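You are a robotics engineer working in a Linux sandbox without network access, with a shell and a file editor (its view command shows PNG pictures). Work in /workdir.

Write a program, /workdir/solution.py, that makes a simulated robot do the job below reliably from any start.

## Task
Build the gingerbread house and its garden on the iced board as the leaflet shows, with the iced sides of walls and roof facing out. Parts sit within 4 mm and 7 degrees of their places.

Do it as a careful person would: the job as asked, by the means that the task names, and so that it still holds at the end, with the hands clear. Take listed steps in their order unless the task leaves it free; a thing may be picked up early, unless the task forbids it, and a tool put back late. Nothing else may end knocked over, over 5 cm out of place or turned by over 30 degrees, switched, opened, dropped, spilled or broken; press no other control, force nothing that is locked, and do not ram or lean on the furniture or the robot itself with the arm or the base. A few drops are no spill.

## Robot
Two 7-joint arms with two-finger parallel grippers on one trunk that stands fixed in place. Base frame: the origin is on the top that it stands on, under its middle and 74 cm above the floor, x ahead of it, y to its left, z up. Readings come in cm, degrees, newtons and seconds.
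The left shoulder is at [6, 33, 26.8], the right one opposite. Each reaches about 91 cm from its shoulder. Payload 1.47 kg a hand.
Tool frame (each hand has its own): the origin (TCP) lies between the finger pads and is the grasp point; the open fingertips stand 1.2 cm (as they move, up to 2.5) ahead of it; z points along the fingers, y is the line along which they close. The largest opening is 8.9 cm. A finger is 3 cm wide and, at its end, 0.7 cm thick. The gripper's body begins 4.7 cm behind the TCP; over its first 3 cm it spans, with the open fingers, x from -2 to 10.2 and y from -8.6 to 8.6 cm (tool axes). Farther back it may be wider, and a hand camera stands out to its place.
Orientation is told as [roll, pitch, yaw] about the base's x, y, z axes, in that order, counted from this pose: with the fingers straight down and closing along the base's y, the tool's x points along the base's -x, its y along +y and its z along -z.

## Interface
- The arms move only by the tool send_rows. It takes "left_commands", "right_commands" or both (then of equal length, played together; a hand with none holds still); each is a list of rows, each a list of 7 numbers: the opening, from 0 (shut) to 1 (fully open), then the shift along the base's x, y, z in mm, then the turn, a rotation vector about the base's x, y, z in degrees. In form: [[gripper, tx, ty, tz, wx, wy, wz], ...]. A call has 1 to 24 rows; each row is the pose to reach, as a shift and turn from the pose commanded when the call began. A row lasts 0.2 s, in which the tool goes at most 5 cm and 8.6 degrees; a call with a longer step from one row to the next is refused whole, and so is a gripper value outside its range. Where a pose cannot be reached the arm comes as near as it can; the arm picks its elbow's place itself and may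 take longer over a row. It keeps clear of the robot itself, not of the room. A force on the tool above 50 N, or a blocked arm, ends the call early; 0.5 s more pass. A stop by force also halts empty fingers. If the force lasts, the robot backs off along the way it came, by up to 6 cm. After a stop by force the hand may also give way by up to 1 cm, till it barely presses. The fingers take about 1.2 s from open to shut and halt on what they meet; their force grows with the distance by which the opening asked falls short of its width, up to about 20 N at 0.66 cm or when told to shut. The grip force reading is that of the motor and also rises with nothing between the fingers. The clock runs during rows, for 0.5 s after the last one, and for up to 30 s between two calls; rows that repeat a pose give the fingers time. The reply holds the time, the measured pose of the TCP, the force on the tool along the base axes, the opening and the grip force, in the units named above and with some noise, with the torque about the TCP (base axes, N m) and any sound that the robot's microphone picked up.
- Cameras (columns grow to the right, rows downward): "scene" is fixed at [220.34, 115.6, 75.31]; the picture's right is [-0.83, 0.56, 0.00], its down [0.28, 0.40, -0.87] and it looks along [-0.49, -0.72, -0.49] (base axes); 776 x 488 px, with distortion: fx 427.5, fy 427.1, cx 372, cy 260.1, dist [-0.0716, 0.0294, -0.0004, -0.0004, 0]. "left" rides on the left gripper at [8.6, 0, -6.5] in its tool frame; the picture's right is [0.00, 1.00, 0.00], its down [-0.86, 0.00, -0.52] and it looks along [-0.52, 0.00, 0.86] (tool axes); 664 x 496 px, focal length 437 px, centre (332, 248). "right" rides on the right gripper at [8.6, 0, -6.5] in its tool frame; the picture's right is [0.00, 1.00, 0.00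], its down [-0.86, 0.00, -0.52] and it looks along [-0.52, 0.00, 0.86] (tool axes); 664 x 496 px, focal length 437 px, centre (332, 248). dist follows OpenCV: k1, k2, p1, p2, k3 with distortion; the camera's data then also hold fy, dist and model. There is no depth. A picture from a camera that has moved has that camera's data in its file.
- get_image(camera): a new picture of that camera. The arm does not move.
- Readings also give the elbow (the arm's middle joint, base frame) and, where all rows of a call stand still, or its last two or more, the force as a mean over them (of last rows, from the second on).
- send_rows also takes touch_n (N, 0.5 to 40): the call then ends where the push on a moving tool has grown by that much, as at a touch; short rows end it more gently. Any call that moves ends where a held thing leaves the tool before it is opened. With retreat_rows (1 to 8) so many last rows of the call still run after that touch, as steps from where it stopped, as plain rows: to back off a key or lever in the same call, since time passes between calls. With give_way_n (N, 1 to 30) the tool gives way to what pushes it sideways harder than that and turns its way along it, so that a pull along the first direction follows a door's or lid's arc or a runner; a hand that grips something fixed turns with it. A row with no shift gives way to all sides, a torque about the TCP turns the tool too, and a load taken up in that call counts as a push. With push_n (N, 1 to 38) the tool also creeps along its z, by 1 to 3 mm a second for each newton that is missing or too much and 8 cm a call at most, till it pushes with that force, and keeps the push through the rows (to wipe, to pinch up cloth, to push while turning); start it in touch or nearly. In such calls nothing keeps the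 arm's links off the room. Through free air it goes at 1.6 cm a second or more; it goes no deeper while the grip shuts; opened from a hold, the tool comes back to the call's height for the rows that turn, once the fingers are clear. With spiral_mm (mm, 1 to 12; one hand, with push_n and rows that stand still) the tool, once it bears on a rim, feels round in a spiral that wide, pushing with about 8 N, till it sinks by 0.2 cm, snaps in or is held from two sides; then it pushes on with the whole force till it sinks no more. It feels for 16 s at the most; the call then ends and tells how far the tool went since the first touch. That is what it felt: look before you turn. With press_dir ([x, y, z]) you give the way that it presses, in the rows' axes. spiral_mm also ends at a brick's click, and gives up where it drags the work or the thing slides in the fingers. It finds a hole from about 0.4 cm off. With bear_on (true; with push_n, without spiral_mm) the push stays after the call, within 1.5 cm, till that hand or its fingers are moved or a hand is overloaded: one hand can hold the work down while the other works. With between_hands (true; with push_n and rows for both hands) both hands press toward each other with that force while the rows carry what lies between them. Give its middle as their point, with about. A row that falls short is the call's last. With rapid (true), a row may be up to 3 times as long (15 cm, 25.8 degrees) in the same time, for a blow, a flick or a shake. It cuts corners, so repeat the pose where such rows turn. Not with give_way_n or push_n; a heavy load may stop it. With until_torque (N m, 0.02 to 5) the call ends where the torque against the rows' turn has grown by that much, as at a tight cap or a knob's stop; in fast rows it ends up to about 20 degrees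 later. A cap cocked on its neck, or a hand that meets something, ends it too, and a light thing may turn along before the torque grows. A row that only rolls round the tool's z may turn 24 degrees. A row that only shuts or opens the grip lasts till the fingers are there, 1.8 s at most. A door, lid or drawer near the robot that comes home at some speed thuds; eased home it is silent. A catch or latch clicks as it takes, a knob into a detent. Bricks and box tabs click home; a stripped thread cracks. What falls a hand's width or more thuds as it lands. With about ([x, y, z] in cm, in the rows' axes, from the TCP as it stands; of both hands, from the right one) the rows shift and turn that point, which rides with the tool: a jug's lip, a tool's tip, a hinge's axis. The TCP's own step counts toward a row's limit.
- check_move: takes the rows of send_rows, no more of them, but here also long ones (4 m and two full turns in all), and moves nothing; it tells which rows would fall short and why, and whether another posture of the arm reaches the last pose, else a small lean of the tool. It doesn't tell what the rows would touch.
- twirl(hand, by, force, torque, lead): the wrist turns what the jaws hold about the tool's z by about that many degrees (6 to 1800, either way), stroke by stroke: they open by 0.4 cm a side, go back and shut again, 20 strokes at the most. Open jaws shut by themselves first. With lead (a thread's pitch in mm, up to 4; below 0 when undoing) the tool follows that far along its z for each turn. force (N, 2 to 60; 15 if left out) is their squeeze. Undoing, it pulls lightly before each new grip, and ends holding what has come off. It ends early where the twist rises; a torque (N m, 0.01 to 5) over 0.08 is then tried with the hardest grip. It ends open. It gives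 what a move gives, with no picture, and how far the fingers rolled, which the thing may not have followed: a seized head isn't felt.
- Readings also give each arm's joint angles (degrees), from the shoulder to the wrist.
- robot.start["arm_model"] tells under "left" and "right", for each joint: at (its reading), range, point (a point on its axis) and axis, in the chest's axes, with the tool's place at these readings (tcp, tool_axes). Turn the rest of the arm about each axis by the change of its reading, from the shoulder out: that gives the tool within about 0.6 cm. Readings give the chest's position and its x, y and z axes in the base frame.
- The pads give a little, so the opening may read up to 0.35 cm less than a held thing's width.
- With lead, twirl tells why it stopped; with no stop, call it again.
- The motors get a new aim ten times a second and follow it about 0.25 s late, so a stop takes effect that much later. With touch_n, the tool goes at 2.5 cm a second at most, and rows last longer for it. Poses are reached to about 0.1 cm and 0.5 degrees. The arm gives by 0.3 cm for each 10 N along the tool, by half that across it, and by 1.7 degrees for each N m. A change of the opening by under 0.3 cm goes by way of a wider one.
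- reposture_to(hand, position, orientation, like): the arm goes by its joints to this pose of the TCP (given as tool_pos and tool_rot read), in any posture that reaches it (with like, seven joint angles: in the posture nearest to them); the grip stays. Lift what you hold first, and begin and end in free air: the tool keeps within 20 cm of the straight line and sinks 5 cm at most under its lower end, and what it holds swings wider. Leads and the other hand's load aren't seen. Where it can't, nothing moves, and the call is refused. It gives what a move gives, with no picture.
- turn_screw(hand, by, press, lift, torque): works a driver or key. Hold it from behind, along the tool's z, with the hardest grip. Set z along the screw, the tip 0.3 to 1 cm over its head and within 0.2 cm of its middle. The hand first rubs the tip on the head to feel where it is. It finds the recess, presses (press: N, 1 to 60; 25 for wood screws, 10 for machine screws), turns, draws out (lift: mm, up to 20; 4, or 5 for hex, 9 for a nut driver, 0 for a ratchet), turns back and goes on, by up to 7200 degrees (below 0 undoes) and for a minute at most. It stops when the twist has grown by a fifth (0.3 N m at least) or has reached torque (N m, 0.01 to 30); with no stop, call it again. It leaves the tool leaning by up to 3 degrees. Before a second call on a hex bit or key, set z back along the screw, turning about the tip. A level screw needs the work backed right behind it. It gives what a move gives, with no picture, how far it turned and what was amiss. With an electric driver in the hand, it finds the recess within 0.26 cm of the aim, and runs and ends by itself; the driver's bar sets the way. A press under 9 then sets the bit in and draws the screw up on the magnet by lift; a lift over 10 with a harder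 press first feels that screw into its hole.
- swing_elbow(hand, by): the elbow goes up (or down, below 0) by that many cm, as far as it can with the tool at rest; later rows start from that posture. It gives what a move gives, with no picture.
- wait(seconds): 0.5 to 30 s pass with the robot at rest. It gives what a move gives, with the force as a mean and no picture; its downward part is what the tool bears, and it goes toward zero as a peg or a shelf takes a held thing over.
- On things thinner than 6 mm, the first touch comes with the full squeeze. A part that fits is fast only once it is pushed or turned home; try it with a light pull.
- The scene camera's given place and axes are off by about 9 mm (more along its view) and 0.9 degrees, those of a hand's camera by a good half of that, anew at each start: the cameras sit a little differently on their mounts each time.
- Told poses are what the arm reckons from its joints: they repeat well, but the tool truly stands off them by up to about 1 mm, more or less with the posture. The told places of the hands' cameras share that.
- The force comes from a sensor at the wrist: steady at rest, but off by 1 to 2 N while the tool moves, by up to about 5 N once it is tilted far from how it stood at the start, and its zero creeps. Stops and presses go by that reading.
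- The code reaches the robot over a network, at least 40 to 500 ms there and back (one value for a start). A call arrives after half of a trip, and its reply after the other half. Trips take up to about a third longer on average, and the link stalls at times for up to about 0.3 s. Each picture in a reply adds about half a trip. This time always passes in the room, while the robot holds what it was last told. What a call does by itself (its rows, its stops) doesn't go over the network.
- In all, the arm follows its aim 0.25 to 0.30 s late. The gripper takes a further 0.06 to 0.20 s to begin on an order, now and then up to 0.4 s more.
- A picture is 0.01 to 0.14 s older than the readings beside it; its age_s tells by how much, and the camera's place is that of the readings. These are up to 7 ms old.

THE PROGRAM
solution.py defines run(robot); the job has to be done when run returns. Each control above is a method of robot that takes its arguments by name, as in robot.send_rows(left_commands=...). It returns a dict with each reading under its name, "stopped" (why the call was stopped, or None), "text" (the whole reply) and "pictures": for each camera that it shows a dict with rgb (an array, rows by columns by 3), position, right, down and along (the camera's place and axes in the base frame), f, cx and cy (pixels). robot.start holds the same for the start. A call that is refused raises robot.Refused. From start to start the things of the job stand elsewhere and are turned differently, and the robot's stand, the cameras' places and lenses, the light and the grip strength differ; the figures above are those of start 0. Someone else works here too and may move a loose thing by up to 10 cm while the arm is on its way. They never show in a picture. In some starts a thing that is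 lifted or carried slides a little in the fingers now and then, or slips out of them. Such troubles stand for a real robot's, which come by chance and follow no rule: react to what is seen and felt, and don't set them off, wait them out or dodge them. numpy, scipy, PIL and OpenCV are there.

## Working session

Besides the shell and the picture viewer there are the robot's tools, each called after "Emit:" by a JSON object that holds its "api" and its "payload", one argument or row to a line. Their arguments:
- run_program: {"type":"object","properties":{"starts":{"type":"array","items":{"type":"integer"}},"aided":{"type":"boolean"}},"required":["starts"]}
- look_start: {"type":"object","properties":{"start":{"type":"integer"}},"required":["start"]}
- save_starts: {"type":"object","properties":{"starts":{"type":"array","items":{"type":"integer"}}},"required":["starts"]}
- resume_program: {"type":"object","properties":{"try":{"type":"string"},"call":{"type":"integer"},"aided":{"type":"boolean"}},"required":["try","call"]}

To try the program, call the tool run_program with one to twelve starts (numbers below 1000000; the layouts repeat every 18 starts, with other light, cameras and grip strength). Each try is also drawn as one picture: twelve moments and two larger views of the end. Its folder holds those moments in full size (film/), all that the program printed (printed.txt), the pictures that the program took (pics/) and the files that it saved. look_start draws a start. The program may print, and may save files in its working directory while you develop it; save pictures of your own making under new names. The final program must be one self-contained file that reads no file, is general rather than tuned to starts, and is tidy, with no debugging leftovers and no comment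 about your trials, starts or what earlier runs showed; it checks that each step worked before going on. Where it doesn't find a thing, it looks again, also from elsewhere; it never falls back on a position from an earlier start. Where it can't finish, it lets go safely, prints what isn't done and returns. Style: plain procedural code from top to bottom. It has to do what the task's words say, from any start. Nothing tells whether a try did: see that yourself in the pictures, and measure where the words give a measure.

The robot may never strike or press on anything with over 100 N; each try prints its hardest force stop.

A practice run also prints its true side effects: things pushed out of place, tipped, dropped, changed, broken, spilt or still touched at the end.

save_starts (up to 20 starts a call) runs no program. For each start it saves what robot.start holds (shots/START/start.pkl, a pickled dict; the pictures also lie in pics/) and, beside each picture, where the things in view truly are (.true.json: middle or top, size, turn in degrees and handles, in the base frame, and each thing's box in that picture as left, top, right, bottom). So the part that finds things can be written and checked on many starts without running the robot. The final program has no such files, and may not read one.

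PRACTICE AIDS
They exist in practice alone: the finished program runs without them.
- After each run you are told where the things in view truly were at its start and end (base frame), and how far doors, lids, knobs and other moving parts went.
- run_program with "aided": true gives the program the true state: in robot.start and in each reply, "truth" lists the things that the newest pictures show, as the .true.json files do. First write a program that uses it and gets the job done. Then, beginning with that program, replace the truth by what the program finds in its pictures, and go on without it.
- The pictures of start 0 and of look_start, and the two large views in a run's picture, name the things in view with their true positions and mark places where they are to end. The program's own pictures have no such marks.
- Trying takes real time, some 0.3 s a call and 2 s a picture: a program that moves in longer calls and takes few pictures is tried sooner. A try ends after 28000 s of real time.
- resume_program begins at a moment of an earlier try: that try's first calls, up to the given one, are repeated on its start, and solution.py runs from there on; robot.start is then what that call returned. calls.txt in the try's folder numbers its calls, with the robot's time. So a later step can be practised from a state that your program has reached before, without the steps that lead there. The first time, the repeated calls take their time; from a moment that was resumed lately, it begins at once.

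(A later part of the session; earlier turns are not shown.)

```bash
cd /workdir && sed -n 1,260p runs/037_start74/log.txt | cut -c1-230
```

```text
[10 14s/26 p3] locate 0.56 [27.2 -1.2] 96.00 cpu 2.1
[29 44s/74 p10] locate 0.52 [27.6 -1.2] 96.00 cpu 2.4
[29 44s/75 p10] locate 0.41 [45.2 -6.8] 92.00
[29 44s/77 p10] locate 0.57 [ 44.  -37.2] 88.00 cpu 1.5
[29 44s/80 p10] locate 0.77 [47.6 26.8] 84.00 cpu 2.3
[37 70s/116 p13] calibrate left True [ 0.35  0.35  0.28  0.14 -0.02 -0.19] 
[48 90s/147 p16] calibrate right True [-0.03  0.69  0.69  0.58  0.19  0.07] 
[48 90s/149 p16] locate 0.52 [27.6 -1.6] 96.00 cpu 2.1
[48 90s/151 p16]   fit survey house rack [0, 1, 2, 3, 4, 5, 6, 7, 8, 9, 10] 1180/1293 [-0.07 -0.2   0.01 -0.    0.    0.54] 
[48 90s/155 p16]   fit survey garden rack [0, 1, 2, 3, 4, 5, 6, 7, 8, 9, 10] 2635/2871 [-0.14 -0.22  0.04  0.01  0.01  1.09] 
[49 101s/167 p16]     posture off right 22.85
[61 126s/204 p18]   agree settle chimney [17, 18] 186/199
[61 126s/204 p18]   fit settle chimney [17, 18] 165/200 [-0.04  0.03  0.04 -0.02 -0.02  0.02] 
[61 126s/204 p18]   agree settle chimney [17, 18] 132/200
[61 126s/204 p18] pin_down chimney True [26.17 36.45  2.09] [-0.  0.  1.]  cpu 1.7
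[68 143s/230 p20]   agree settle cane [19, 20] 219/246
[68 143s/230 p20]   fit settle cane [19, 20] 205/248 [-0.03  0.01  0.04  0.01 -0.01 -0.12] 
[68 143s/230 p20]   agree settle cane [19, 20] 177/248
[68 143s/230 p20] pin_down cane True [27.61 30.94  0.52] [-0.  1. -0.]  cpu 1.6
[72 154s/245 p22]   agree settle cane [21, 22] 222/234
[72 154s/245 p22]   fit settle cane [21, 22] 205/230 [-0.01 -0.    0.04 -0.   -0.01 -0.18] 
[72 154s/245 p22]   agree settle cane [21, 22] 180/230
[72 154s/245 p22] pin_down cane True [58.51 13.88  0.52] [-0.  1.  0.]  cpu 1.6
[72 154s/245 p22] next_move ===== gable with the window gable with the window right w 0.70 1.00 1.00 2.31 gap 2.10 2.10 hover 2.20
[80 168s/260 p23]   fit fit_deck house rack [23] 358/398 [-0.01  0.2  -0.12  0.06 -0.11  0.35] 
[80 168s/260 p23]   agree still_there back gable [23] 202/203
[89 180s/270 p23] line_up [-2.03]
[97 191s/280 p23]   grip True calls 14 0.72 0.64 4.00 | 0 0 4
[98 193s/282 p23] take True 4.30 
[104 205s/304 p25]   fit fit_deck board [25] 91/91 [-0.   -0.05  0.01 -0.    0.    0.03] 
[104 205s/304 p25]   fit fit_deck board [24] 178/178 [ 0.03  0.13 -0.02  0.06  0.02  0.12] 
[104 205s/304 p25]   hold [25, 24] 110/121 132/165 [-0.07 -0.05 -0.32] 
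[114 216s/319 p25] line_up [ 4.55 -3.17]
[115 220s/323 p25]     stop send_rows right [37.43, -7.53, 10.84] [-0.1, 0.0, -0.1] 0.72 4.10 stopped in row 16 (right hand): touch 
[115 220s/323 p25] push_home True [0.01 0.01 0.01]
[117 220s/326 p27]   fit fit_deck board [26] 87/87 [ 0.    0.   -0.01  0.   -0.01  0.01] 
[117 220s/326 p27]   fit fit_deck board [27] 153/162 [ 0.02  0.12 -0.01  0.05  0.01  0.11] 
[117 220s/326 p27]   hold [26, 27] 108/121 92/101 [-0.01  0.06  0.15] 
[124 231s/340 p29] put True  cpu 3.5
[124 231s/340 p29]   fit fit_deck board [28] 119/119 [-0.    0.03  0.01  0.   -0.01 -0.05] 
[124 231s/340 p29]   fit fit_deck board [29] 150/159 [ 0.02  0.13 -0.01  0.06  0.01  0.11] 
[124 231s/340 p29]   fit seen_at back gable [28, 29] 222/249 [-0.29  0.04 -0.05  0.08 -2.88  0.36] 
[124 231s/340 p29] sits_right True 
[124 231s/340 p29] FILL gable with the window True
[124 231s/340 p29] next_move ===== left wall left wall right w 0.70 0.00 0.00 0.82 gap 2.10 2.10 hover 9.20
[127 237s/350 p30]   fit fit_deck house rack [30] 206/247 [ 0.   -0.09  0.07 -0.05  0.1  -0.29] 
[127 237s/350 p30]   agree still_there wall [30] 93/94
[133 247s/361 p30] line_up [-1.77]
[143 260s/381 p30]   grip True calls 13 0.67 0.64 2.50 | 0 0 1 3
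[144 262s/385 p30] take True 2.10 
[149 271s/406 p32]   fit fit_deck board [32] 112/112 [-0.01  0.05  0.01  0.   -0.   -0.05] 
[149 271s/406 p32]   fit fit_deck board [31] 148/148 [-0.04  0.12 -0.04  0.02  0.03  0.1 ] 
[149 271s/406 p32]   hold [32, 31] 36/41 78/83 [ 0.05 -0.05 -0.02] 
[152 278s/419 p32] line_up [-1.78 -1.96]
[153 283s/429 p32]     stop send_rows right [41.68, -11.92, 6.46] [-0.1, 0.1, -0.1] 0.67 2.20 stopped in row 17 (right hand): touch 
[153 283s/429 p32] push_home True [0.06 0.01 0.04]
[155 283s/431 p34]   fit fit_deck board [33] 68/68 [ 0.   -0.02  0.01 -0.01 -0.01 -0.02] 
[155 283s/431 p34]   fit fit_deck board [34] 108/117 [-0.05  0.14 -0.07  0.02  0.01  0.14] 
[155 283s/432 p34]   hold [33, 34] 36/36 21/21 [-0.11  0.02 -0.15] 
[162 294s/445 p36] put True  cpu 2.7
[162 294s/445 p36]   fit fit_deck board [35] 96/96 [ 0.    0.01 -0.02  0.   -0.    0.03] 
[162 294s/446 p36]   fit fit_deck board [36] 110/117 [-0.05  0.14 -0.07  0.02  0.01  0.15] 
[162 294s/446 p36]   fit seen_at wall [35, 36] 90/90 [-0.05  0.   -0.02  0.26  0.11  0.24] 
[162 294s/446 p36] sits_right True 
[162 294s/446 p36] FILL left wall True
[162 294s/446 p36] next_move ===== right wall right wall right w 0.70 0.00 0.00 1.02 gap 2.10 2.10 hover 9.20
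[165 297s/452 p37]   fit fit_deck house rack [37] 232/250 [ 0.02  0.07 -0.05 -0.06  0.    0.09] 
[165 297s/452 p37]   agree still_there wall [37] 92/94
[174 310s/468 p37] line_up [2.98]
[188 328s/497 p37]   grip True calls 20 0.67 0.63 3.00 | 0 0 1 2 3
[189 330s/502 p37] take True 2.60 
[190 332s/507 p37]     posture off right 19.54
[193 337s/520 p39]   fit fit_deck board [39] 88/88 [ 0.02  0.01 -0.02 -0.   -0.    0.04] 
[193 337s/520 p39]   fit fit_deck board [38] 191/196 [-0.05  0.12 -0.05  0.05  0.05  0.08] 
[193 337s/520 p39]   hold [39, 38] 40/43 63/66 [ 0.16 -0.13 -0.28] 
[202 350s/547 p39] line_up [-1.19  1.22]
[203 352s/552 p39]     stop send_rows right [41.27, -2.56, 7.09] [0.7, -0.1, -0.6] 0.72 3.20 stopped in row 8 (right hand): touch 
[204 355s/558 p39]     stop send_rows right [41.26, -2.56, 6.36] [0.4, -0.5, -0.1] 0.72 2.70 stopped in row 10 (right hand): touch 
[204 355s/558 p39] push_home True [-0.    0.04  0.07]
[206 355s/562 p41]   fit fit_deck board [40] 52/52 [0.01 0.01 0.02 0.   0.   0.04] 
[206 355s/562 p41]   fit fit_deck board [41] 176/176 [-0.06  0.11 -0.08  0.04  0.04  0.02] 
[206 355s/562 p41]   hold [40, 41] 35/35 11/11 [-0.05 -0.01  0.13] 
[212 364s/578 p43] put True  cpu 2.8
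[212 364s/578 p43]   fit fit_deck board [42] 72/72 [-0.04 -0.02 -0.03  0.    0.   -0.03] 
[212 364s/578 p43]   fit fit_deck board [43] 176/181 [-0.06  0.1  -0.07  0.04  0.04  0.02] 
[212 364s/578 p43]   fit seen_at wall [42, 43] 60/60 [-0.05  0.03  0.01  0.42 -0.13 -0.07] 
[212 364s/578 p43] sits_right True 
[212 364s/578 p43] FILL right wall True
[212 364s/578 p43] next_move ===== gable with the doorway gable with the doorway right w 0.70 0.50 0.50 1.47 gap 2.10 2.10 hover 8.20
[215 369s/587 p44]   fit fit_deck house rack [44] 465/496 [-0.05 -0.19  0.02  0.01  0.03 -0.07] 
[215 369s/587 p44]   agree still_there front gable [44] 280/287
[222 380s/601 p44] line_up [0.08]
[232 392s/622 p44]   grip True calls 14 0.72 0.64 2.30 | 0 0 0 2
[233 394s/625 p44] take True 2.60 
[239 407s/655 p46]   fit fit_deck board [46] 115/115 [-0.04 -0.   -0.01 -0.    0.   -0.04] 
[239 407s/655 p46]   fit fit_deck board [45] 144/155 [ 0.04  0.13 -0.03  0.03  0.01  0.13] 
[239 407s/656 p46]   hold [46, 45] 122/139 90/137 [-0.08  0.02  0.7 ] 
[249 421s/683 p46] line_up [-11.97   0.4 ]
[250 423s/687 p46]     stop send_rows right [45.64, -7.17, 11.96] [-0.3, -0.6, -0.9] 0.72 2.60 stopped in row 7 (right hand): touch 
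[250 423s/687 p46] push_home False [-0.07 -0.01  0.95]
[253 426s/695 p48]   fit fit_deck board [47] 115/115 [ 0.03  0.01 -0.02 -0.01  0.   -0.01] 
[253 426s/695 p48]   fit fit_deck board [48] 144/155 [ 0.    0.12 -0.01  0.04  0.02  0.13] 
[253 426s/695 p48]   hold [47, 48] 121/135 92/140 [0.05 0.02 0.11] 
[258 435s/707 p48] line_up [-2.83  2.2 ]
[259 438s/710 p48]     stop send_rows right [45.64, -7.12, 11.99] [-0.2, -0.4, -1.2] 0.72 2.40 stopped in row 7 (right hand): touch 
[259 438s/710 p48] push_home False [-0.03  0.    0.99]
[262 440s/717 p50]   fit fit_deck board [49] 113/113 [-0.02 -0.    0.01 -0.    0.    0.02] 
[262 440s/717 p50]   fit fit_deck board [50] 144/155 [ 0.02  0.13 -0.02  0.04  0.01  0.11] 
[262 440s/717 p50]   hold [49, 50] 116/138 78/138 [-0.11  0.12 -1.29] 
[269 452s/732 p50] line_up [4.56 0.57]
[270 454s/736 p50]     stop send_rows right [45.68, -7.02, 11.97] [0.0, 0.0, -1.2] 0.67 2.30 stopped in row 9 (right hand): touch 
[271 456s/738 p50]     stop send_rows right [45.71, -6.99, 11.88] [0.0, -0.1, -1.1] 0.67 2.70 stopped in row 4 (right hand): touch 
[272 458s/741 p50]     stop send_rows right [45.68, -7.02, 11.38] [-0.1, -0.5, 0.1] 0.72 2.40 stopped in row 8 (right hand): touch 
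[272 458s/741 p50] push_home True [ 0.05 -0.03  0.22]
[274 458s/744 p52]   fit fit_deck board [51] 89/89 [-0.01  0.02 -0.01  0.01 -0.   -0.01] 
[274 458s/744 p52]   fit fit_deck board [52] 110/116 [0.04 0.12 0.   0.03 0.01 0.18] 
[274 458s/744 p52]   hold [51, 52] 106/109 38/59 [-1.11 -0.81 -8.74] 
[277 462s/752 p54]   fit fit_deck board [53] 115/115 [ 0.01  0.03  0.03 -0.   -0.   -0.  ] 
[277 462s/752 p54]   fit fit_deck board [54] 145/155 [ 0.02  0.09 -0.04  0.04  0.01  0.12] 
[277 462s/753 p54]   hold [53, 54] 113/136 27/133 [-0.05  0.05  0.73] 
[286 475s/769 p54] line_up [-4.11  5.09]
[287 479s/774 p54]     stop send_rows right [45.74, -7.08, 11.41] [-0.1, -0.3, -0.4] 0.67 2.50 stopped in row 15 (right hand): touch 
[287 479s/774 p54] push_home True [0.03 0.   0.18]
[294 490s/784 p56] put True  cpu 7.9
[294 490s/784 p56]   fit fit_deck board [55] 92/92 [-0.01 -0.02  0.    0.   -0.   -0.  ] 
[294 490s/784 p56]   fit fit_deck board [56] 110/112 [ 0.02  0.09 -0.02  0.03  0.01  0.18] 
[294 490s/784 p56]   fit seen_at front gable [55, 56] 217/270 [-0.04  0.24  0.39  5.6   0.56 -0.12] 
[298 496s/792 p58]   fit fit_deck board [57] 113/114 [ 0.01 -0.04  0.01 -0.    0.    0.02] 
[298 496s/792 p58]   fit fit_deck board [58] 133/139 [ 0.   -0.04  0.    0.   -0.   -0.02] 
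[298 496s/792 p58]   fit seen_at front gable [57, 58] 145/190 [-0.13  0.38  0.23  5.37  0.85  0.73] 
[298 496s/794 p58]   agree settle front gable [57, 58] 160/189
[298 496s/794 p58]   fit settle front gable [57, 58] 86/167 [-0.08  0.25  0.    0.    0.01  0.54] 
[298 496s/794 p58]   agree settle front gable [57, 58] 72/167
[298 496s/794 p58]   agree settle front gable [57, 58] 99/167
[298 496s/794 p58] pin_down front gable False [45.56 -6.69  6.45] [0.1  0.01 0.99]  cpu 1.4
[298 496s/794 p58] sits_right True  cpu 2.9
[298 496s/794 p58] FILL gable with the doorway True
[298 496s/794 p58] next_move ===== door door left w 0.70 1.00 1.00 1.97 gap 2.10 2.10 hover 11.20
[303 506s/805 p59]   fit fit_deck garden rack [59] 361/395 [-0.   -0.04 -0.03  0.04  0.18 -0.02] 
[303 506s/805 p59]   agree still_there door [59] 49/49
[308 515s/812 p59] line_up [0.34]
[316 525s/825 p59]   grip True calls 10 0.72 0.64 2.30 | 0 0 2
[317 527s/828 p59] take True 2.60 
[331 551s/865 p61]   fit fit_deck board [61] 85/88 [0.01 0.05 0.02 0.03 0.01 0.13] 
[331 551s/865 p61]   fit fit_deck board [60] 106/114 [-0.01 -0.13 -0.02  0.   -0.   -0.1 ] 
[331 551s/865 p61]   hold [61, 60] 22/25 38/43 [-0.05 -0.06 -0.08] 
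[338 564s/881 p61] line_up [0.42 0.29]
[339 566s/884 p61]     stop send_rows left [48.68, -5.17, 6.97] [-0.6, 0.5, 0.6] 0.72 2.40 stopped in row 8 (left hand): touch 
[339 566s/884 p61] push_home False [ 0.   -0.04  0.88]
[342 569s/890 p63]   fit fit_deck board [62] 85/88 [-0.02 -0.01 -0.03  0.03  0.01 -0.01] 
[342 569s/890 p63]   fit fit_deck board [63] 106/114 [ 0.02 -0.11 -0.01  0.   -0.   -0.08] 
[342 569s/891 p63]   hold [62, 63] 22/26 40/45 [-0.05  0.02 -0.14] 
[349 583s/907 p63] line_up [-3.77 -3.5 ]
[350 586s/913 p63]     stop send_rows left [48.67, -5.15, 6.17] [-0.1, 0.4, 1.2] 0.72 2.40 stopped in row 16 (left hand): touch 
[350 586s/913 p63] push_home True [-0.06 -0.06  0.1 ]
[352 587s/915 p65]   fit fit_deck board [64] 99/109 [ 0.02 -0.05  0.02  0.1   0.03 -0.05] 
[352 587s/916 p65]   fit fit_deck board [65] 62/70 [-0.   -0.08 -0.02 -0.   -0.   -0.01] 
[352 587s/916 p65]   hold [64, 65] 8/11 2/3 [0.03 0.   0.16] 
[362 602s/932 p67] put True  cpu 5.1
[362 602s/932 p67]   fit fit_deck board [66] 122/123 [-0.01  0.04 -0.03  0.03  0.02 -0.02] 
[362 602s/932 p67]   fit fit_deck board [67] 99/107 [ 0.01 -0.07 -0.04 -0.01 -0.   -0.01] 
[362 602s/932 p67]   fit seen_at door [66, 67] 52/56 [-0.02  0.   -0.03 -0.47 -0.1   0.05] 
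[362 602s/932 p67] sits_right True 
[362 602s/932 p67] FILL door True
[362 602s/933 p67] next_move ===== left roof left roof right w 0.70 0.00 0.20 1.01 gap 2.10 2.10 hover 2.20
[368 612s/942 p68]   fit fit_deck house rack [68] 313/407 [ 0.07  0.12  0.03 -0.12 -0.12 -0.13] 
[368 612s/942 p68]   agree still_there roof [68] 139/140
[377 625s/952 p68] line_up [2.72]
[389 640s/968 p68]   grip True calls 18 0.72 0.63 2.50 | 0 0 0 1 2
[390 642s/970 p68] take True 2.40 
[395 656s/999 p70]   fit fit_deck board [70] 17/17 [ 0.    0.02 -0.    0.   -0.   -0.14] 
[395 656s/999 p70]   fit fit_deck board [69] 141/148 [-0.02  0.11 -0.02 -0.    0.    0.18] 
[395 656s/999 p70]   hold [70, 69] 10/65 13/43 [-0.01 -0.06 -0.16] 
[398 661s/1004 p70] line_up [-1.75  0.22]
[399 663s/1007 p70]     stop send_rows right [41.54, -7.81, 12.65] [-0.2, -1.2, -1.0] 0.72 2.30 stopped in row 9 (right hand): touch 
[400 665s/1009 p70]     stop send_rows right [41.58, -7.83, 12.59] [-0.2, -1.4, 0.0] 0.72 2.60 stopped in row 4 (right hand): touch 
[401 667s/1013 p70]     stop send_rows right [41.57, -7.88, 12.2] [-0.3, -1.6, 0.7] 0.72 3.30 stopped in row 7 (right hand): touch 
[401 667s/1013 p70] push_home True [-0.02 -0.04  0.28]
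[403 667s/1016 p72]   fit fit_deck board [71] 3/4 [-0.01 -0.    0.01  0.    0.    0.06] 
[403 667s/1016 p72]   fit fit_deck board [72] 145/152 [-0.    0.12 -0.03 -0.01  0.    0.1 ] 
[403 667s/1016 p72]   hold [71, 72] 37/50 7/30 [ 0.03 -0.05  0.57] 
[410 677s/1029 p74] put True  cpu 8.5
[410 677s/1029 p74]   fit fit_deck board [73] 1/6 [ 0.02  0.   -0.    0.    0.    0.  ] 
[410 677s/1029 p74]   fit fit_deck board [74] 135/152 [-0.01  0.12 -0.02 -0.    0.    0.08] 
[410 677s/1029 p74]   fit seen_at roof [73, 74] 38/84 [ 0.    0.35 -0.21 -0.31 -2.38 -3.92] 
[414 685s/1040 p76]   fit fit_deck board [75] 112/126 [ 0.   -0.02 -0.08 -0.01 -0.01 -0.01] 
[414 685s/1040 p76]   fit fit_deck board [76] 77/99 [ 0.01 -0.05 -0.02  0.    0.    0.05] 
[414 685s/1040 p76]   fit seen_at roof [75, 76] 62/185 [ 0.25 -0.14 -0.04  0.3  -9.09 -2.87] 
[414 685s/1042 p76]   agree settle roof [75, 76] 48/155
[414 685s/1042 p76] pin_down roof False [ 41.13 -11.8    8.51] [-0.58  0.09  0.81]  cpu 2.0
[414 685s/1042 p76] sits_right False  cpu 3.7
[418 695s/1059 p78]   agree settle roof [77, 78] 58/99
[418 695s/1059 p78] pin_down roof False [ 41.92 -12.91   7.  ] [-0.73 -0.    0.68]  cpu 2.0
[418 695s/1059 p78]   agree track_down roof [77, 78] 54/99
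[422 702s/1073 p80]   agree settle roof [77, 78, 79, 80] 268/361
[422 702s/1073 p80] pin_down roof False [ 43.94 -17.44   3.84] [ 0.43 -0.86 -0.28]  cpu 3.9
[428 716s/1092 p83]   agree settle roof [82, 83] 136/177
[428 716s/1092 p83] pin_down roof False [ 43.96 -17.54   2.78] [ 0.55 -0.82 -0.18]  cpu 2.0
[428 716s/1092 p83]   agree track_down roof [82, 83] 126/177
[432 725s/1106 p85]   agree settle roof [82, 83, 84, 85] 212/332
[432 725s/1106 p85] pin_down roof False [ 44.02 -17.11   3.44] [-0.47  0.78 -0.42]  cpu 4.0
[454 768s/1162 p94]   agree settle roof [93, 94] 219/222
[454 768s/1162 p94] pin_down roof False [ 44.02 -17.54   3.82] [-0.46 -0.85  0.26]  cpu 2.1
[454 768s/1162 p94]   agree track_down roof [93, 94] 216/222
[458 777s/1179 p96]   agree settle roof [93, 94, 95, 96] 357/375
[458 777s/1179 p96] pin_down roof False [ 44.02 -17.52   3.79] [-0.45  0.86 -0.26]  cpu 3.9
[460 786s/1188 p96]     posture off right 15.87
[480 820s/1232 p104]   agree settle roof [103, 104] 83/145
[480 820s/1232 p104] pin_down roof False [ 44.02 -17.03   1.4 ] [ 0.41 -0.71 -0.57]  cpu 1.9
[480 820s/1232 p104]   agree track_down roof [103, 104] 76/145
[484 829s/1246 p106]   agree settle roof [103, 104, 105, 106] 327/358
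[484 829s/1246 p106] pin_down roof False [ 44.02 -17.53   3.77] [-0.45  0.85 -0.28]  cpu 4.1
[487 841s/1256 p107]     posture off right 51.38
[488 841s/1259 p108]   agree settle roof [107, 108] 50/59
[488 841s/1259 p108] pin_down roof False [ 42.84 -17.17  -0.17] [-0.35  0.8  -0.49]  cpu 2.1
[488 841s/1259 p108]   agree track_down roof [107, 108] 49/59
[492 850s/1274 p110]   agree settle roof [107, 108, 109, 110] 321/378
[492 850s/1274 p110] pin_down roof False [ 44.01 -17.5    3.83] [-0.44  0.85 -0.27]  cpu 4.0
[492 850s/1274 p110] find roof LOST cpu 44.3
[492 850s/1274 p110] find_again roof False  cpu 52.9
[492 850s/1274 p110] next_move ===== left roof NONE cpu 52.9
[518 895s/1332 p119]   agree settle roof [118, 119] 191/213
[518 895s/1332 p119] pin_down roof False [ 44.06 -17.56   3.86] [ 0.46 -0.84 -0.27]  cpu 2.4
[518 895s/1332 p119]   agree track_down roof [118, 119] 180/213
[522 903s/1347 p121]   agree settle roof [118, 119, 120, 121] 314/364
[522 903s/1347 p121] pin_down roof False [ 44.05 -17.56   3.87] [-0.46  0.85 -0.26]  cpu 4.0
[546 952s/1420 p129]   agree settle roof [128, 129] 136/206
[546 952s/1420 p129] pin_down roof True [ 43.83 -17.4    1.82] [ 0.28 -0.82 -0.51]  cpu 2.4
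[546 952s/1420 p129] find_again roof True  cpu 20.9
[550 959s/1431 p131]   fit fit_deck house rack [130, 131] 407/424 [-0.06 -0.09  0.   -0.    0.02  0.06] 
[554 968s/1443 p133]   agree find_again roof [132, 133] 168/177
[554 968s/1443 p133] find_again roof True  cpu 2.6
[554 968s/1445 p133] next_move ===== left roof NONE cpu 24.5
[554 968s/1445 p133] FILL left roof False
[554 968s/1446 p133] next_move ===== left tree foot left tree foot right w 0.60 0.00 1.23 2.05 gap 2.00 1.10 hover 2.20
[558 977s/1456 p134]   fit fit_deck garden rack [134] 419/449 [ 0.07 -0.03 -0.09 -0.03 -0.04 -0.16] 
[558 977s/1456 p134]   agree still_there tree foot [134] 164/164
[564 986s/1467 p134] line_up [0.9]
[578 1005s/1491 p134]   grip True calls 17 0.60 0.59 2.70 | 0 0 0 0 0 3
[579 1007s/1495 p134] take True 2.90 
[584 1017s/1522 p136]   fit fit_deck board [136] 38/48 [ 0.02 -0.08 -0.02  0.   -0.01  0.09] 
[584 1017s/1522 p136]   fit fit_deck board [135] 108/109 [-0.02  0.16  0.   -0.01  0.01 -0.05] 
[584 1017s/1523 p136]   hold [136, 135] 37/39 39/45 [-0.    0.01 -0.17] 
[590 1025s/1536 p136] line_up [-0.66 -3.43]
[591 1027s/1540 p136]     stop send_rows right [49.9, -16.61, 6.55] [-0.1, -0.8, -1.2] 0.60 2.80 stopped in row 7 (right hand): touch 
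[591 1027s/1540 p136] push_home False [ 0.07 -0.05  1.01]
[594 1029s/1548 p138]   fit fit_deck board [137] 36/46 [ 0.01  0.01 -0.01  0.   -0.01 -0.05] 
[594 1029s/1548 p138]   fit fit_deck board [138] 107/108 [-0.03  0.15  0.02 -0.01  0.02 -0.  ] 
[594 1029s/1548 p138]   hold [137, 138] 36/39 36/46 [0.01 0.   0.16] 
[601 1038s/1564 p138] line_up [-4.45 -3.7 ]
[602 1042s/1571 p138]     stop send_rows right [49.85, -16.5, 5.54] [0.1, -0.8, -0.6] 0.60 2.40 stopped in row 17 (right hand): touch 
[602 1042s/1571 p138] push_home True [0.05 0.01 0.01]
[604 1042s/1575 p140]   fit fit_deck board [139] 23/24 [-0.02  0.01  0.02 -0.   -0.   -0.  ] 
[604 1042s/1575 p140]   fit fit_deck board [140] 91/92 [-0.01  0.15 -0.01 -0.01  0.01  0.  ] 
[604 1042s/1575 p140]   hold [139, 140] 31/33 24/25 [-0.01 -0.   -0.06] 
[611 1052s/1590 p142] put True  cpu 5.6
[611 1052s/1590 p142]   fit fit_deck board [141] 23/37 [-0.01 -0.04 -0.1   0.01 -0.    0.21] 
[611 1052s/1590 p142]   fit fit_deck board [142] 95/97 [-0.    0.14 -0.   -0.01  0.01  0.01] 
[611 1052s/1590 p142]   fit seen_at tree foot [141, 142] 220/237 [-0.06 -0.05 -0.06 -0.04 -0.25  0.71] 
[611 1052s/1590 p142] sits_right True 
```

```bash
cd /workdir && cat src/f_handling.py src/g_job.py
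```

```text
# ---------------------------------------------------------------- taking a part

def steady_squeeze(job, arm):
    readings = [arm.squeeze]
    for _ in range(2):
        pause(job)
        readings.append(arm.squeeze)
    return np.mean(readings)


def holding(job, arm):
    return arm.gap > arm.held_width - 0.35 and (arm.squeeze > 1.0 or steady_squeeze(job, arm) > 0.5)


def closings(kind, width):
    """For each go at gripping: how far the opening asked falls short of the part, and what squeeze is enough."""
    feelers = [(-0.16, np.inf), (-0.08, np.inf)]
    if kind == "cane":
        return [(0.45, 3.0)] * 2
    if width < 0.65:
        return feelers + list(zip(np.linspace(0.01, 0.025, 36), np.linspace(1.9, 0.3, 36).clip(1.1)))
    if width < 1.3:
        return feelers + list(zip(np.linspace(0.06, 0.09, 10), np.linspace(2.2, 1.3, 10)))
    return [(0.18, 2.5), (0.22, 2.5), (0.26, 1.5)]


def grip(job, move):
    """Closes the fingers just enough to hold a part. True if they hold it.

    Where one finger meets a thin part well before the other, the gripper may give its full squeeze,
    which breaks a cookie. So it closes in several goes, and gives way to each push from the side.
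    """
    arm, part, hold = move.arm, move.part, move.hold
    tool, centred = where(part) @ hold.tool, not in_slot(part)
    most = np.inf if part.kind == "cane" else 10
    for k, (short_by, enough) in enumerate(closings(part.kind, hold.width)):
        if not centred:
            line_up(job, arm, tool, point_of(inverse(hold.tool), 1.5 * Z), [tool[:3, 1]])
            pause(job)
        untouched = arm.force
        set_gap(job, arm, hold.width - short_by)
        push = (arm.force - untouched) @ tool[:3, 1]
        centred = abs(push) < 0.9 or not in_slot(part)
        if not centred:
            tool = tool @ shift(y=0.05 * np.sign(push))
        elif enough - 0.6 < arm.squeeze < most and enough < steady_squeeze(job, arm) < most:
            return abs(arm.gap - hold.width) < 0.3
        set_gap(job, arm, max(move.gap - 0.07 * (k % 5), hold.width + 0.5))
    return False


def still_there(job, view, part):
    """Refines the record of a part from a view just above it. False if it is no longer there."""
    if part.base is not None:
        fit_deck(job, [view], part.base)
    if in_slot(part):
        seen = agreement(job, [view], [part], 4)
        return seen.share > 0.4 or seen.sought < 15
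    before = where(part)
    if hole_under(job, part):
        seen = fit_in_hole(job, [view], part)
    else:
        seen = fit(job, [view], part, (0.3, 0.3, 0.005, 0.02, 0.02, 5 * ("gumdrop" not in part.kind)), (10, 6, 4, 3))
    return seen.share > 0.45 and close_to(before, where(part), 0.6, 12, part.shape.middle)


def reach_round(job, move):
    """Brings the open fingers down round a part, looking on the way that it is still there."""
    arm, part, hold = move.arm, move.part, move.hold
    glide(job, arm, backed_off(where(part) @ hold.tool, 6), gap=move.gap + 2, rest=1)
    if not still_there(job, take_picture(job, arm), part):
        return False
    tool = where(part) @ hold.tool
    glide(job, arm, backed_off(tool, 5), gap=move.gap, rest=1)
    if glide(job, arm, backed_off(tool, 0.6), step=0.35, touch_n=4):
        glide(job, arm, tool, step=0.12, touch_n=3)
    if not close_to(where(arm), tool, 0.25, 2):
        return False
    if stands_in_deck(part):
        return True
    seen = agreement(job, [take_picture(job, arm)], [part], 4)
    return seen.share > 0.18 or seen.sought < 15


def take(job, move):
    """Picks up a part and lifts it clear. True if the hand then holds it."""
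    arm, part, hold = move.arm, move.part, move.hold
    make_way_for(job, arm, move.first + move.last)
    if not travel(job, arm, move.first[0]):
        return False
    if not (reach_round(job, move) and grip(job, move)):
        set_gap(job, arm, max(arm.asked_gap, move.gap))
        glide(job, arm, tool_at(arm, move.first[0]))
        part.lost = True
        return False
    planned, pads = inverse(hold.tool), hold.tool[:3, 3]
    way_out = where(part)[:3, 2] if where(part)[2, 2] > 0.95 else Z
    offset = difference(planned, inverse(where(arm)) @ where(part), pads)
    part.base, part.local, part.place = arm, nudged(planned, offset * (1, 0, 1, 0, 1, 0), pads), None
    arm.held_width = hold.width
    glide(job, arm, *(pose(height * way_out) @ where(arm) for height in (0.7, 1.5, 6)), step=1.2)
    return True


# ---------------------------------------------------------------- placing a part

def watch(job, move):
    """Brings the other hand's camera to where it sees the held part from its flat side."""
    arm, part = move.arm, move.part
    hand = SimpleNamespace(shape=hand_shape(round(arm.gap, 1)), base=arm, local=np.eye(4))

    def worth(eye):
        facing = abs(eye[:3, 2] @ where(arm)[:3, 1])
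        return 16 * min(share_in_sight(job, eye, part, [hand]), 0.3) + 12 * min(facing, 0.8)

    arm.bound_for = move.last
    view = look_at(job, other_arm(job, arm), middle_of(part) - 3 * Z, (29, 23, 38, 48), (55, 45, 65), worth)
    arm.bound_for = []
    return view


def measure_hold(job, views, part):
    """Finds how a part sits in the fingers. It is taken to have slid only where that fits clearly better."""
    axes, known, pads = where(part.base)[:3, :3], where(part), point_of(inverse(part.local), Z)
    across = 0 if part.kind in ("roof", "chimney", "tree tip") else 0.04    # only the board's cuts need this
    plain = fit(job, views, part, (0.12, across, 0.05, 0, 0.7, 0), (6, 4, 3), axes=axes)
    best, least, leeway = part.local, plain.count + 6, np.array([0.4, 0, 0.4, 0, 6, 0])
    for start in (known, search(evidence(job, views, part), part.shape, [known], 2 * leeway, axes)[0][1]):
        note_pose(part, start, part.base)
        result = fit(job, views, part, leeway * (0.4, 0, 0.4, 0, 1, 0), (10, 6, 4, 3), axes=axes, pivot=pads)
        if result.count > least and result.share > max(plain.share + 0.1, 0.5):
            best, least = part.local, result.count + 3
    part.local = best


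def aim(job, move, views):
    """Measures the place and how the part sits in the fingers. Gives the tool's pose at the place."""
    base = job.large[move.spot.base]
    fit_deck(job, views[:1], base)
    for view in views[1:]:
        align(job, view, base)
    measure_hold(job, views, move.part)
    return where(base) @ move.target @ inverse(move.part.local)


def next_try(tool, held, missed):
    """Where the place most likely is, given the measured pose of the tool and those at which the part met the rim."""
    offsets = np.array(list(product(np.linspace(-0.3, 0.3, 31), repeat=2)))
    chance = (1 + (offsets ** 2).sum(1) / 0.11 ** 2) ** -2
    for miss in missed:
        chance *= 1 - 0.8 * np.exp(-((offsets - difference(tool, miss, held[:3, 3])[:2]) ** 2).sum(1) / 0.055 ** 2)
    return shift(*offsets[np.argmax(chance)]) @ tool


def meets_side(job, arm):
    """Whether the held part meets the side of a hole when it is moved a little across."""
    here = where(arm)
    met = not glide(job, arm, here @ shift(y=0.4), step=0.06, touch_n=1.2)
    glide(job, arm, here)
    return met


def push_home(job, move, tool):
    """Lowers the part into its place until it bears. True if it went in, False if it met the rim.

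    A cane's rounded end finds the hole if it is pushed again.
    """
    arm, lift, rounded = move.arm, move.spot.lift, move.part.kind == "cane"
    glide(job, arm, shift(z=move.hover) @ tool)
    if not glide(job, arm, shift(z=lift + 0.5) @ tool, step=0.4, touch_n=3):
        return False
    line_up(job, arm, shift(z=lift + 0.25) @ tool, move.part.local[:3, 3], [X, Y])
    for force in (1.2, 2.0, 3.0) + (3.0,) * rounded:
        glide(job, arm, at_height(where(arm), tool[2, 3] - 0.15), step=0.1, touch_n=force)
        to_go = where(arm)[2, 3] - tool[2, 3]
        if to_go < 0.2 or (to_go > lift - 0.35 and (force > 2.5 or not rounded)):
            break
    return to_go < 0.3 or (rounded and to_go < lift - 0.45 and meets_side(job, arm))


def insert(job, move, views):
    """Fits the held part into its place, measuring anew from above after each miss. True once it is in."""
    arm, part, above, doubted, missed = move.arm, move.part, where(move.arm), None, []
    for _ in range(24):
        tool, held = aim(job, move, views), part.local
        if room_for_hand(job, part, tool, move.hold.width)[1] < -0.15:
            return False
        if not push_home(job, move, next_try(tool, held, missed)):
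            missed.append(where(arm))
        elif holding(job, arm):
            seen = aim(job, move, look_anew(job, views)) if doubted is None else doubted
            part.local, doubted = held, tool
            if close_to(seen @ held, tool @ held, 0.35, 5, part.shape.middle):
                return True
        glide(job, arm, at_height(where(arm), tool[2, 3] + move.hover), above, step=1.2)
        if not holding(job, arm):
            return False
        views = look_anew(job, views)
    return False


def put(job, move):
    """Carries the held part to its place, fits it and lets go. True if it went home."""
    arm, part, home = move.arm, move.part, False
    make_way_for(job, arm, move.last)
    if holding(job, arm) and travel(job, arm, move.last[0]) and holding(job, arm):
        views = [view for view in (watch(job, move), take_picture(job, arm))[::-1] if view is not None]
        home = insert(job, move, views)
    if home:
        set_gap(job, arm, move.release)
        part.base = job.large[move.spot.base]
        part.local = min(move.spot.poses, key=lambda frame: sum(apart(frame, move.target)))
        glide(job, arm, backed_off(where(arm), 2.5), step=0.3)
        glide(job, arm, backed_off(where(arm), 5))
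        move.views = look_anew(job, views)
    elif not holding(job, arm):
        note_pose(part, resting(part.shape, middle_of(part), turn(X, 90), 0), None)
        part.lost = True
    make_way_for(job, arm)
    return home
# ---------------------------------------------------------------- the job

def carry_out(job, move):
    done = (in_hand(move.part) or take(job, move)) and put(job, move)
    if not done:
        move.part.failed_holds.append(move.hold)
    return done


def at_place(job, part, spot):
    """Whether the record of a part lies within the task's limits of a place."""
    local = inverse(where(job.board)) @ where(part)
    if part.kind == "cane":
        turned = angle_about(Z, local[:3, 0], spot.poses[0][:3, 0])
        return close_to(local, spot.poses[0], 0.4, 12, Z) and abs(turned) < 7     # its hole bounds the lean
    if "gumdrop" in part.kind:
        return close_to(local, spot.poses[0], 0.4, 180, part.shape.middle) and local[2, 2] > np.cos(np.radians(7))
    return any(close_to(local, frame, 0.4, 7, part.shape.middle) for frame in spot.poses)


def seen_at(job, part, spot, views):
    known = part.local
    for view in views:
        align(job, view, job.board)
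    if hole_under(job, part):
        seen = fit_in_hole(job, views, part)
    else:
        seen = fit(job, views, part, (0.1, 0.1, 0.1, 1.5, 1.5, 2))
    right = seen.share > 0.4 and at_place(job, part, spot)
    part.local = known
    return right


def sits_right(job, part, spot, views):
    """Checks in the views that a part sits at its place; in doubt, it takes a closer look."""
    known, right = part.local, seen_at(job, part, spot, views)
    if not right:
        views = look_closely(job, part) or views
        right = seen_at(job, part, spot, views)
    if not right:
        present = likeness(evidence(job, views, part), part.shape, where(part)[None])[0] > -0.05
        found = pin_down(job, views, part)
        right = at_place(job, part, spot) if found else present
        part.lost = not (found or present)
    if right:
        part.local, part.place = known, spot
    else:
        note_pose(part, where(part), None)
        part.place = None
    return right


def next_move(job, parts, goals):
    """The next move toward bringing one of the parts to one of the goals, or None."""
    for part in parts:
        part.lost = part.lost and not find_again(job, part)
        if part.lost:
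            return None
    parts = [part for part in parts if in_hand(part)] or [part for part in parts if not in_slot(part)] or parts
    return next(filter(None, (plan(job, part, goals) for plan in (first_move, plan_way) for part in parts)), None)


def fill(job, spot):
    """Does one step of the leaflet. True once the part is seen to sit at its place."""
    parts = [part for part in job.things if part.kind == spot.kind and part.place is None]
    goals, stuck = [spot], False
    for _ in range(16):
        move = next_move(job, parts, goals)
        if move is None and stuck:
            break
        goals, stuck = [spot], move is None
        if stuck:
            for part in [] if any(map(in_hand, parts)) else parts:
                clear_round(job, part)
                part.lost = True
        elif carry_out(job, move):
            if move.spot is spot and sits_right(job, move.part, spot, move.views):
                return True
        elif in_hand(move.part):
            goals = resting_places(move.part)
    return False


def filled(job, spot):
    return any(thing.place is spot for thing in job.things)


def set_aside(job, part, in_the_way):
    """Takes a loose part to a rack, if it is in the way."""
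    for _ in range(6):
        move = (in_hand(part) or in_the_way(part)) and next_move(job, [part], resting_places(part))
        if not move or carry_out(job, move):
            return


def on_board(job, part):
    return (np.abs(carry(inverse(where(job.board)) @ where(part), part.shape.corners)) < (12.5, 9.5, 15)).all(1).any()


def clear_round(job, part):
    """Sets aside the loose parts that lie close to this one."""
    for other in things_but(job, part):
        if other.kind in HOLDS and other.base is None:
            set_aside(job, other, lambda one: clearance(part_balls(part, where(part)), [one], table=False) < 2.5)


def inspect(job):
    """Looks over the finished work, and takes each part that has left its place off the list."""
    views = look_closely(job, job.board, (40, 48))
    for view in views:
        align(job, view, job.board)
    for part in things_on(job, job.board):
        seen = agreement(job, views, [part], 4)
        if seen.sought >= 30 and seen.share < 0.3:
            sits_right(job, part, part.place, views)


def build(job, steps):
    views = survey(job) or survey(job)
    if views is None:
        return
    loose = [add_thing(job, kind, NOWHERE) for kind in ("chimney", "cane", "cane")]
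    for part in loose:
        part.lost = not find(job, part, views)
    for part in loose:
        set_aside(job, part, lambda one: on_board(job, one))
    for _ in range(2):
        if not all(filled(job, spot) or fill(job, spot) for spot in steps):
            return
        inspect(job)
        if all(filled(job, spot) for spot in steps):
            return


def set_down(job, part):
    """Leaves a held part on a rack."""
    arm, move = part.base, first_move(job, part, lay_bys(part) + stands(part))
    if move is None or not put(job, move):
        glide(job, arm, at_height(where(arm), 2.5), step=0.3, touch_n=2)
        set_gap(job, arm, arm.held_width + 0.9)
        glide(job, arm, backed_off(where(arm), 7), step=0.5)


def run(robot):
    job = SimpleNamespace(robot=robot, arms=[load_arm(robot.start, hand) for hand in ("left", "right")],
                          things=[], large={})
    note_readings(job, robot.start)
    job.trunk = add_thing(job, "trunk", np.eye(4))
    steps = leaflet_steps()
    build(job, steps)
    for part in filter(in_hand, job.things):
        set_down(job, part)
    for arm in job.arms:
        park(job, arm)
    left = [spot.name for spot in steps if not filled(job, spot)]
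    print("Not done: " + ", ".join(left) if left else "The house and its garden are built.")
```

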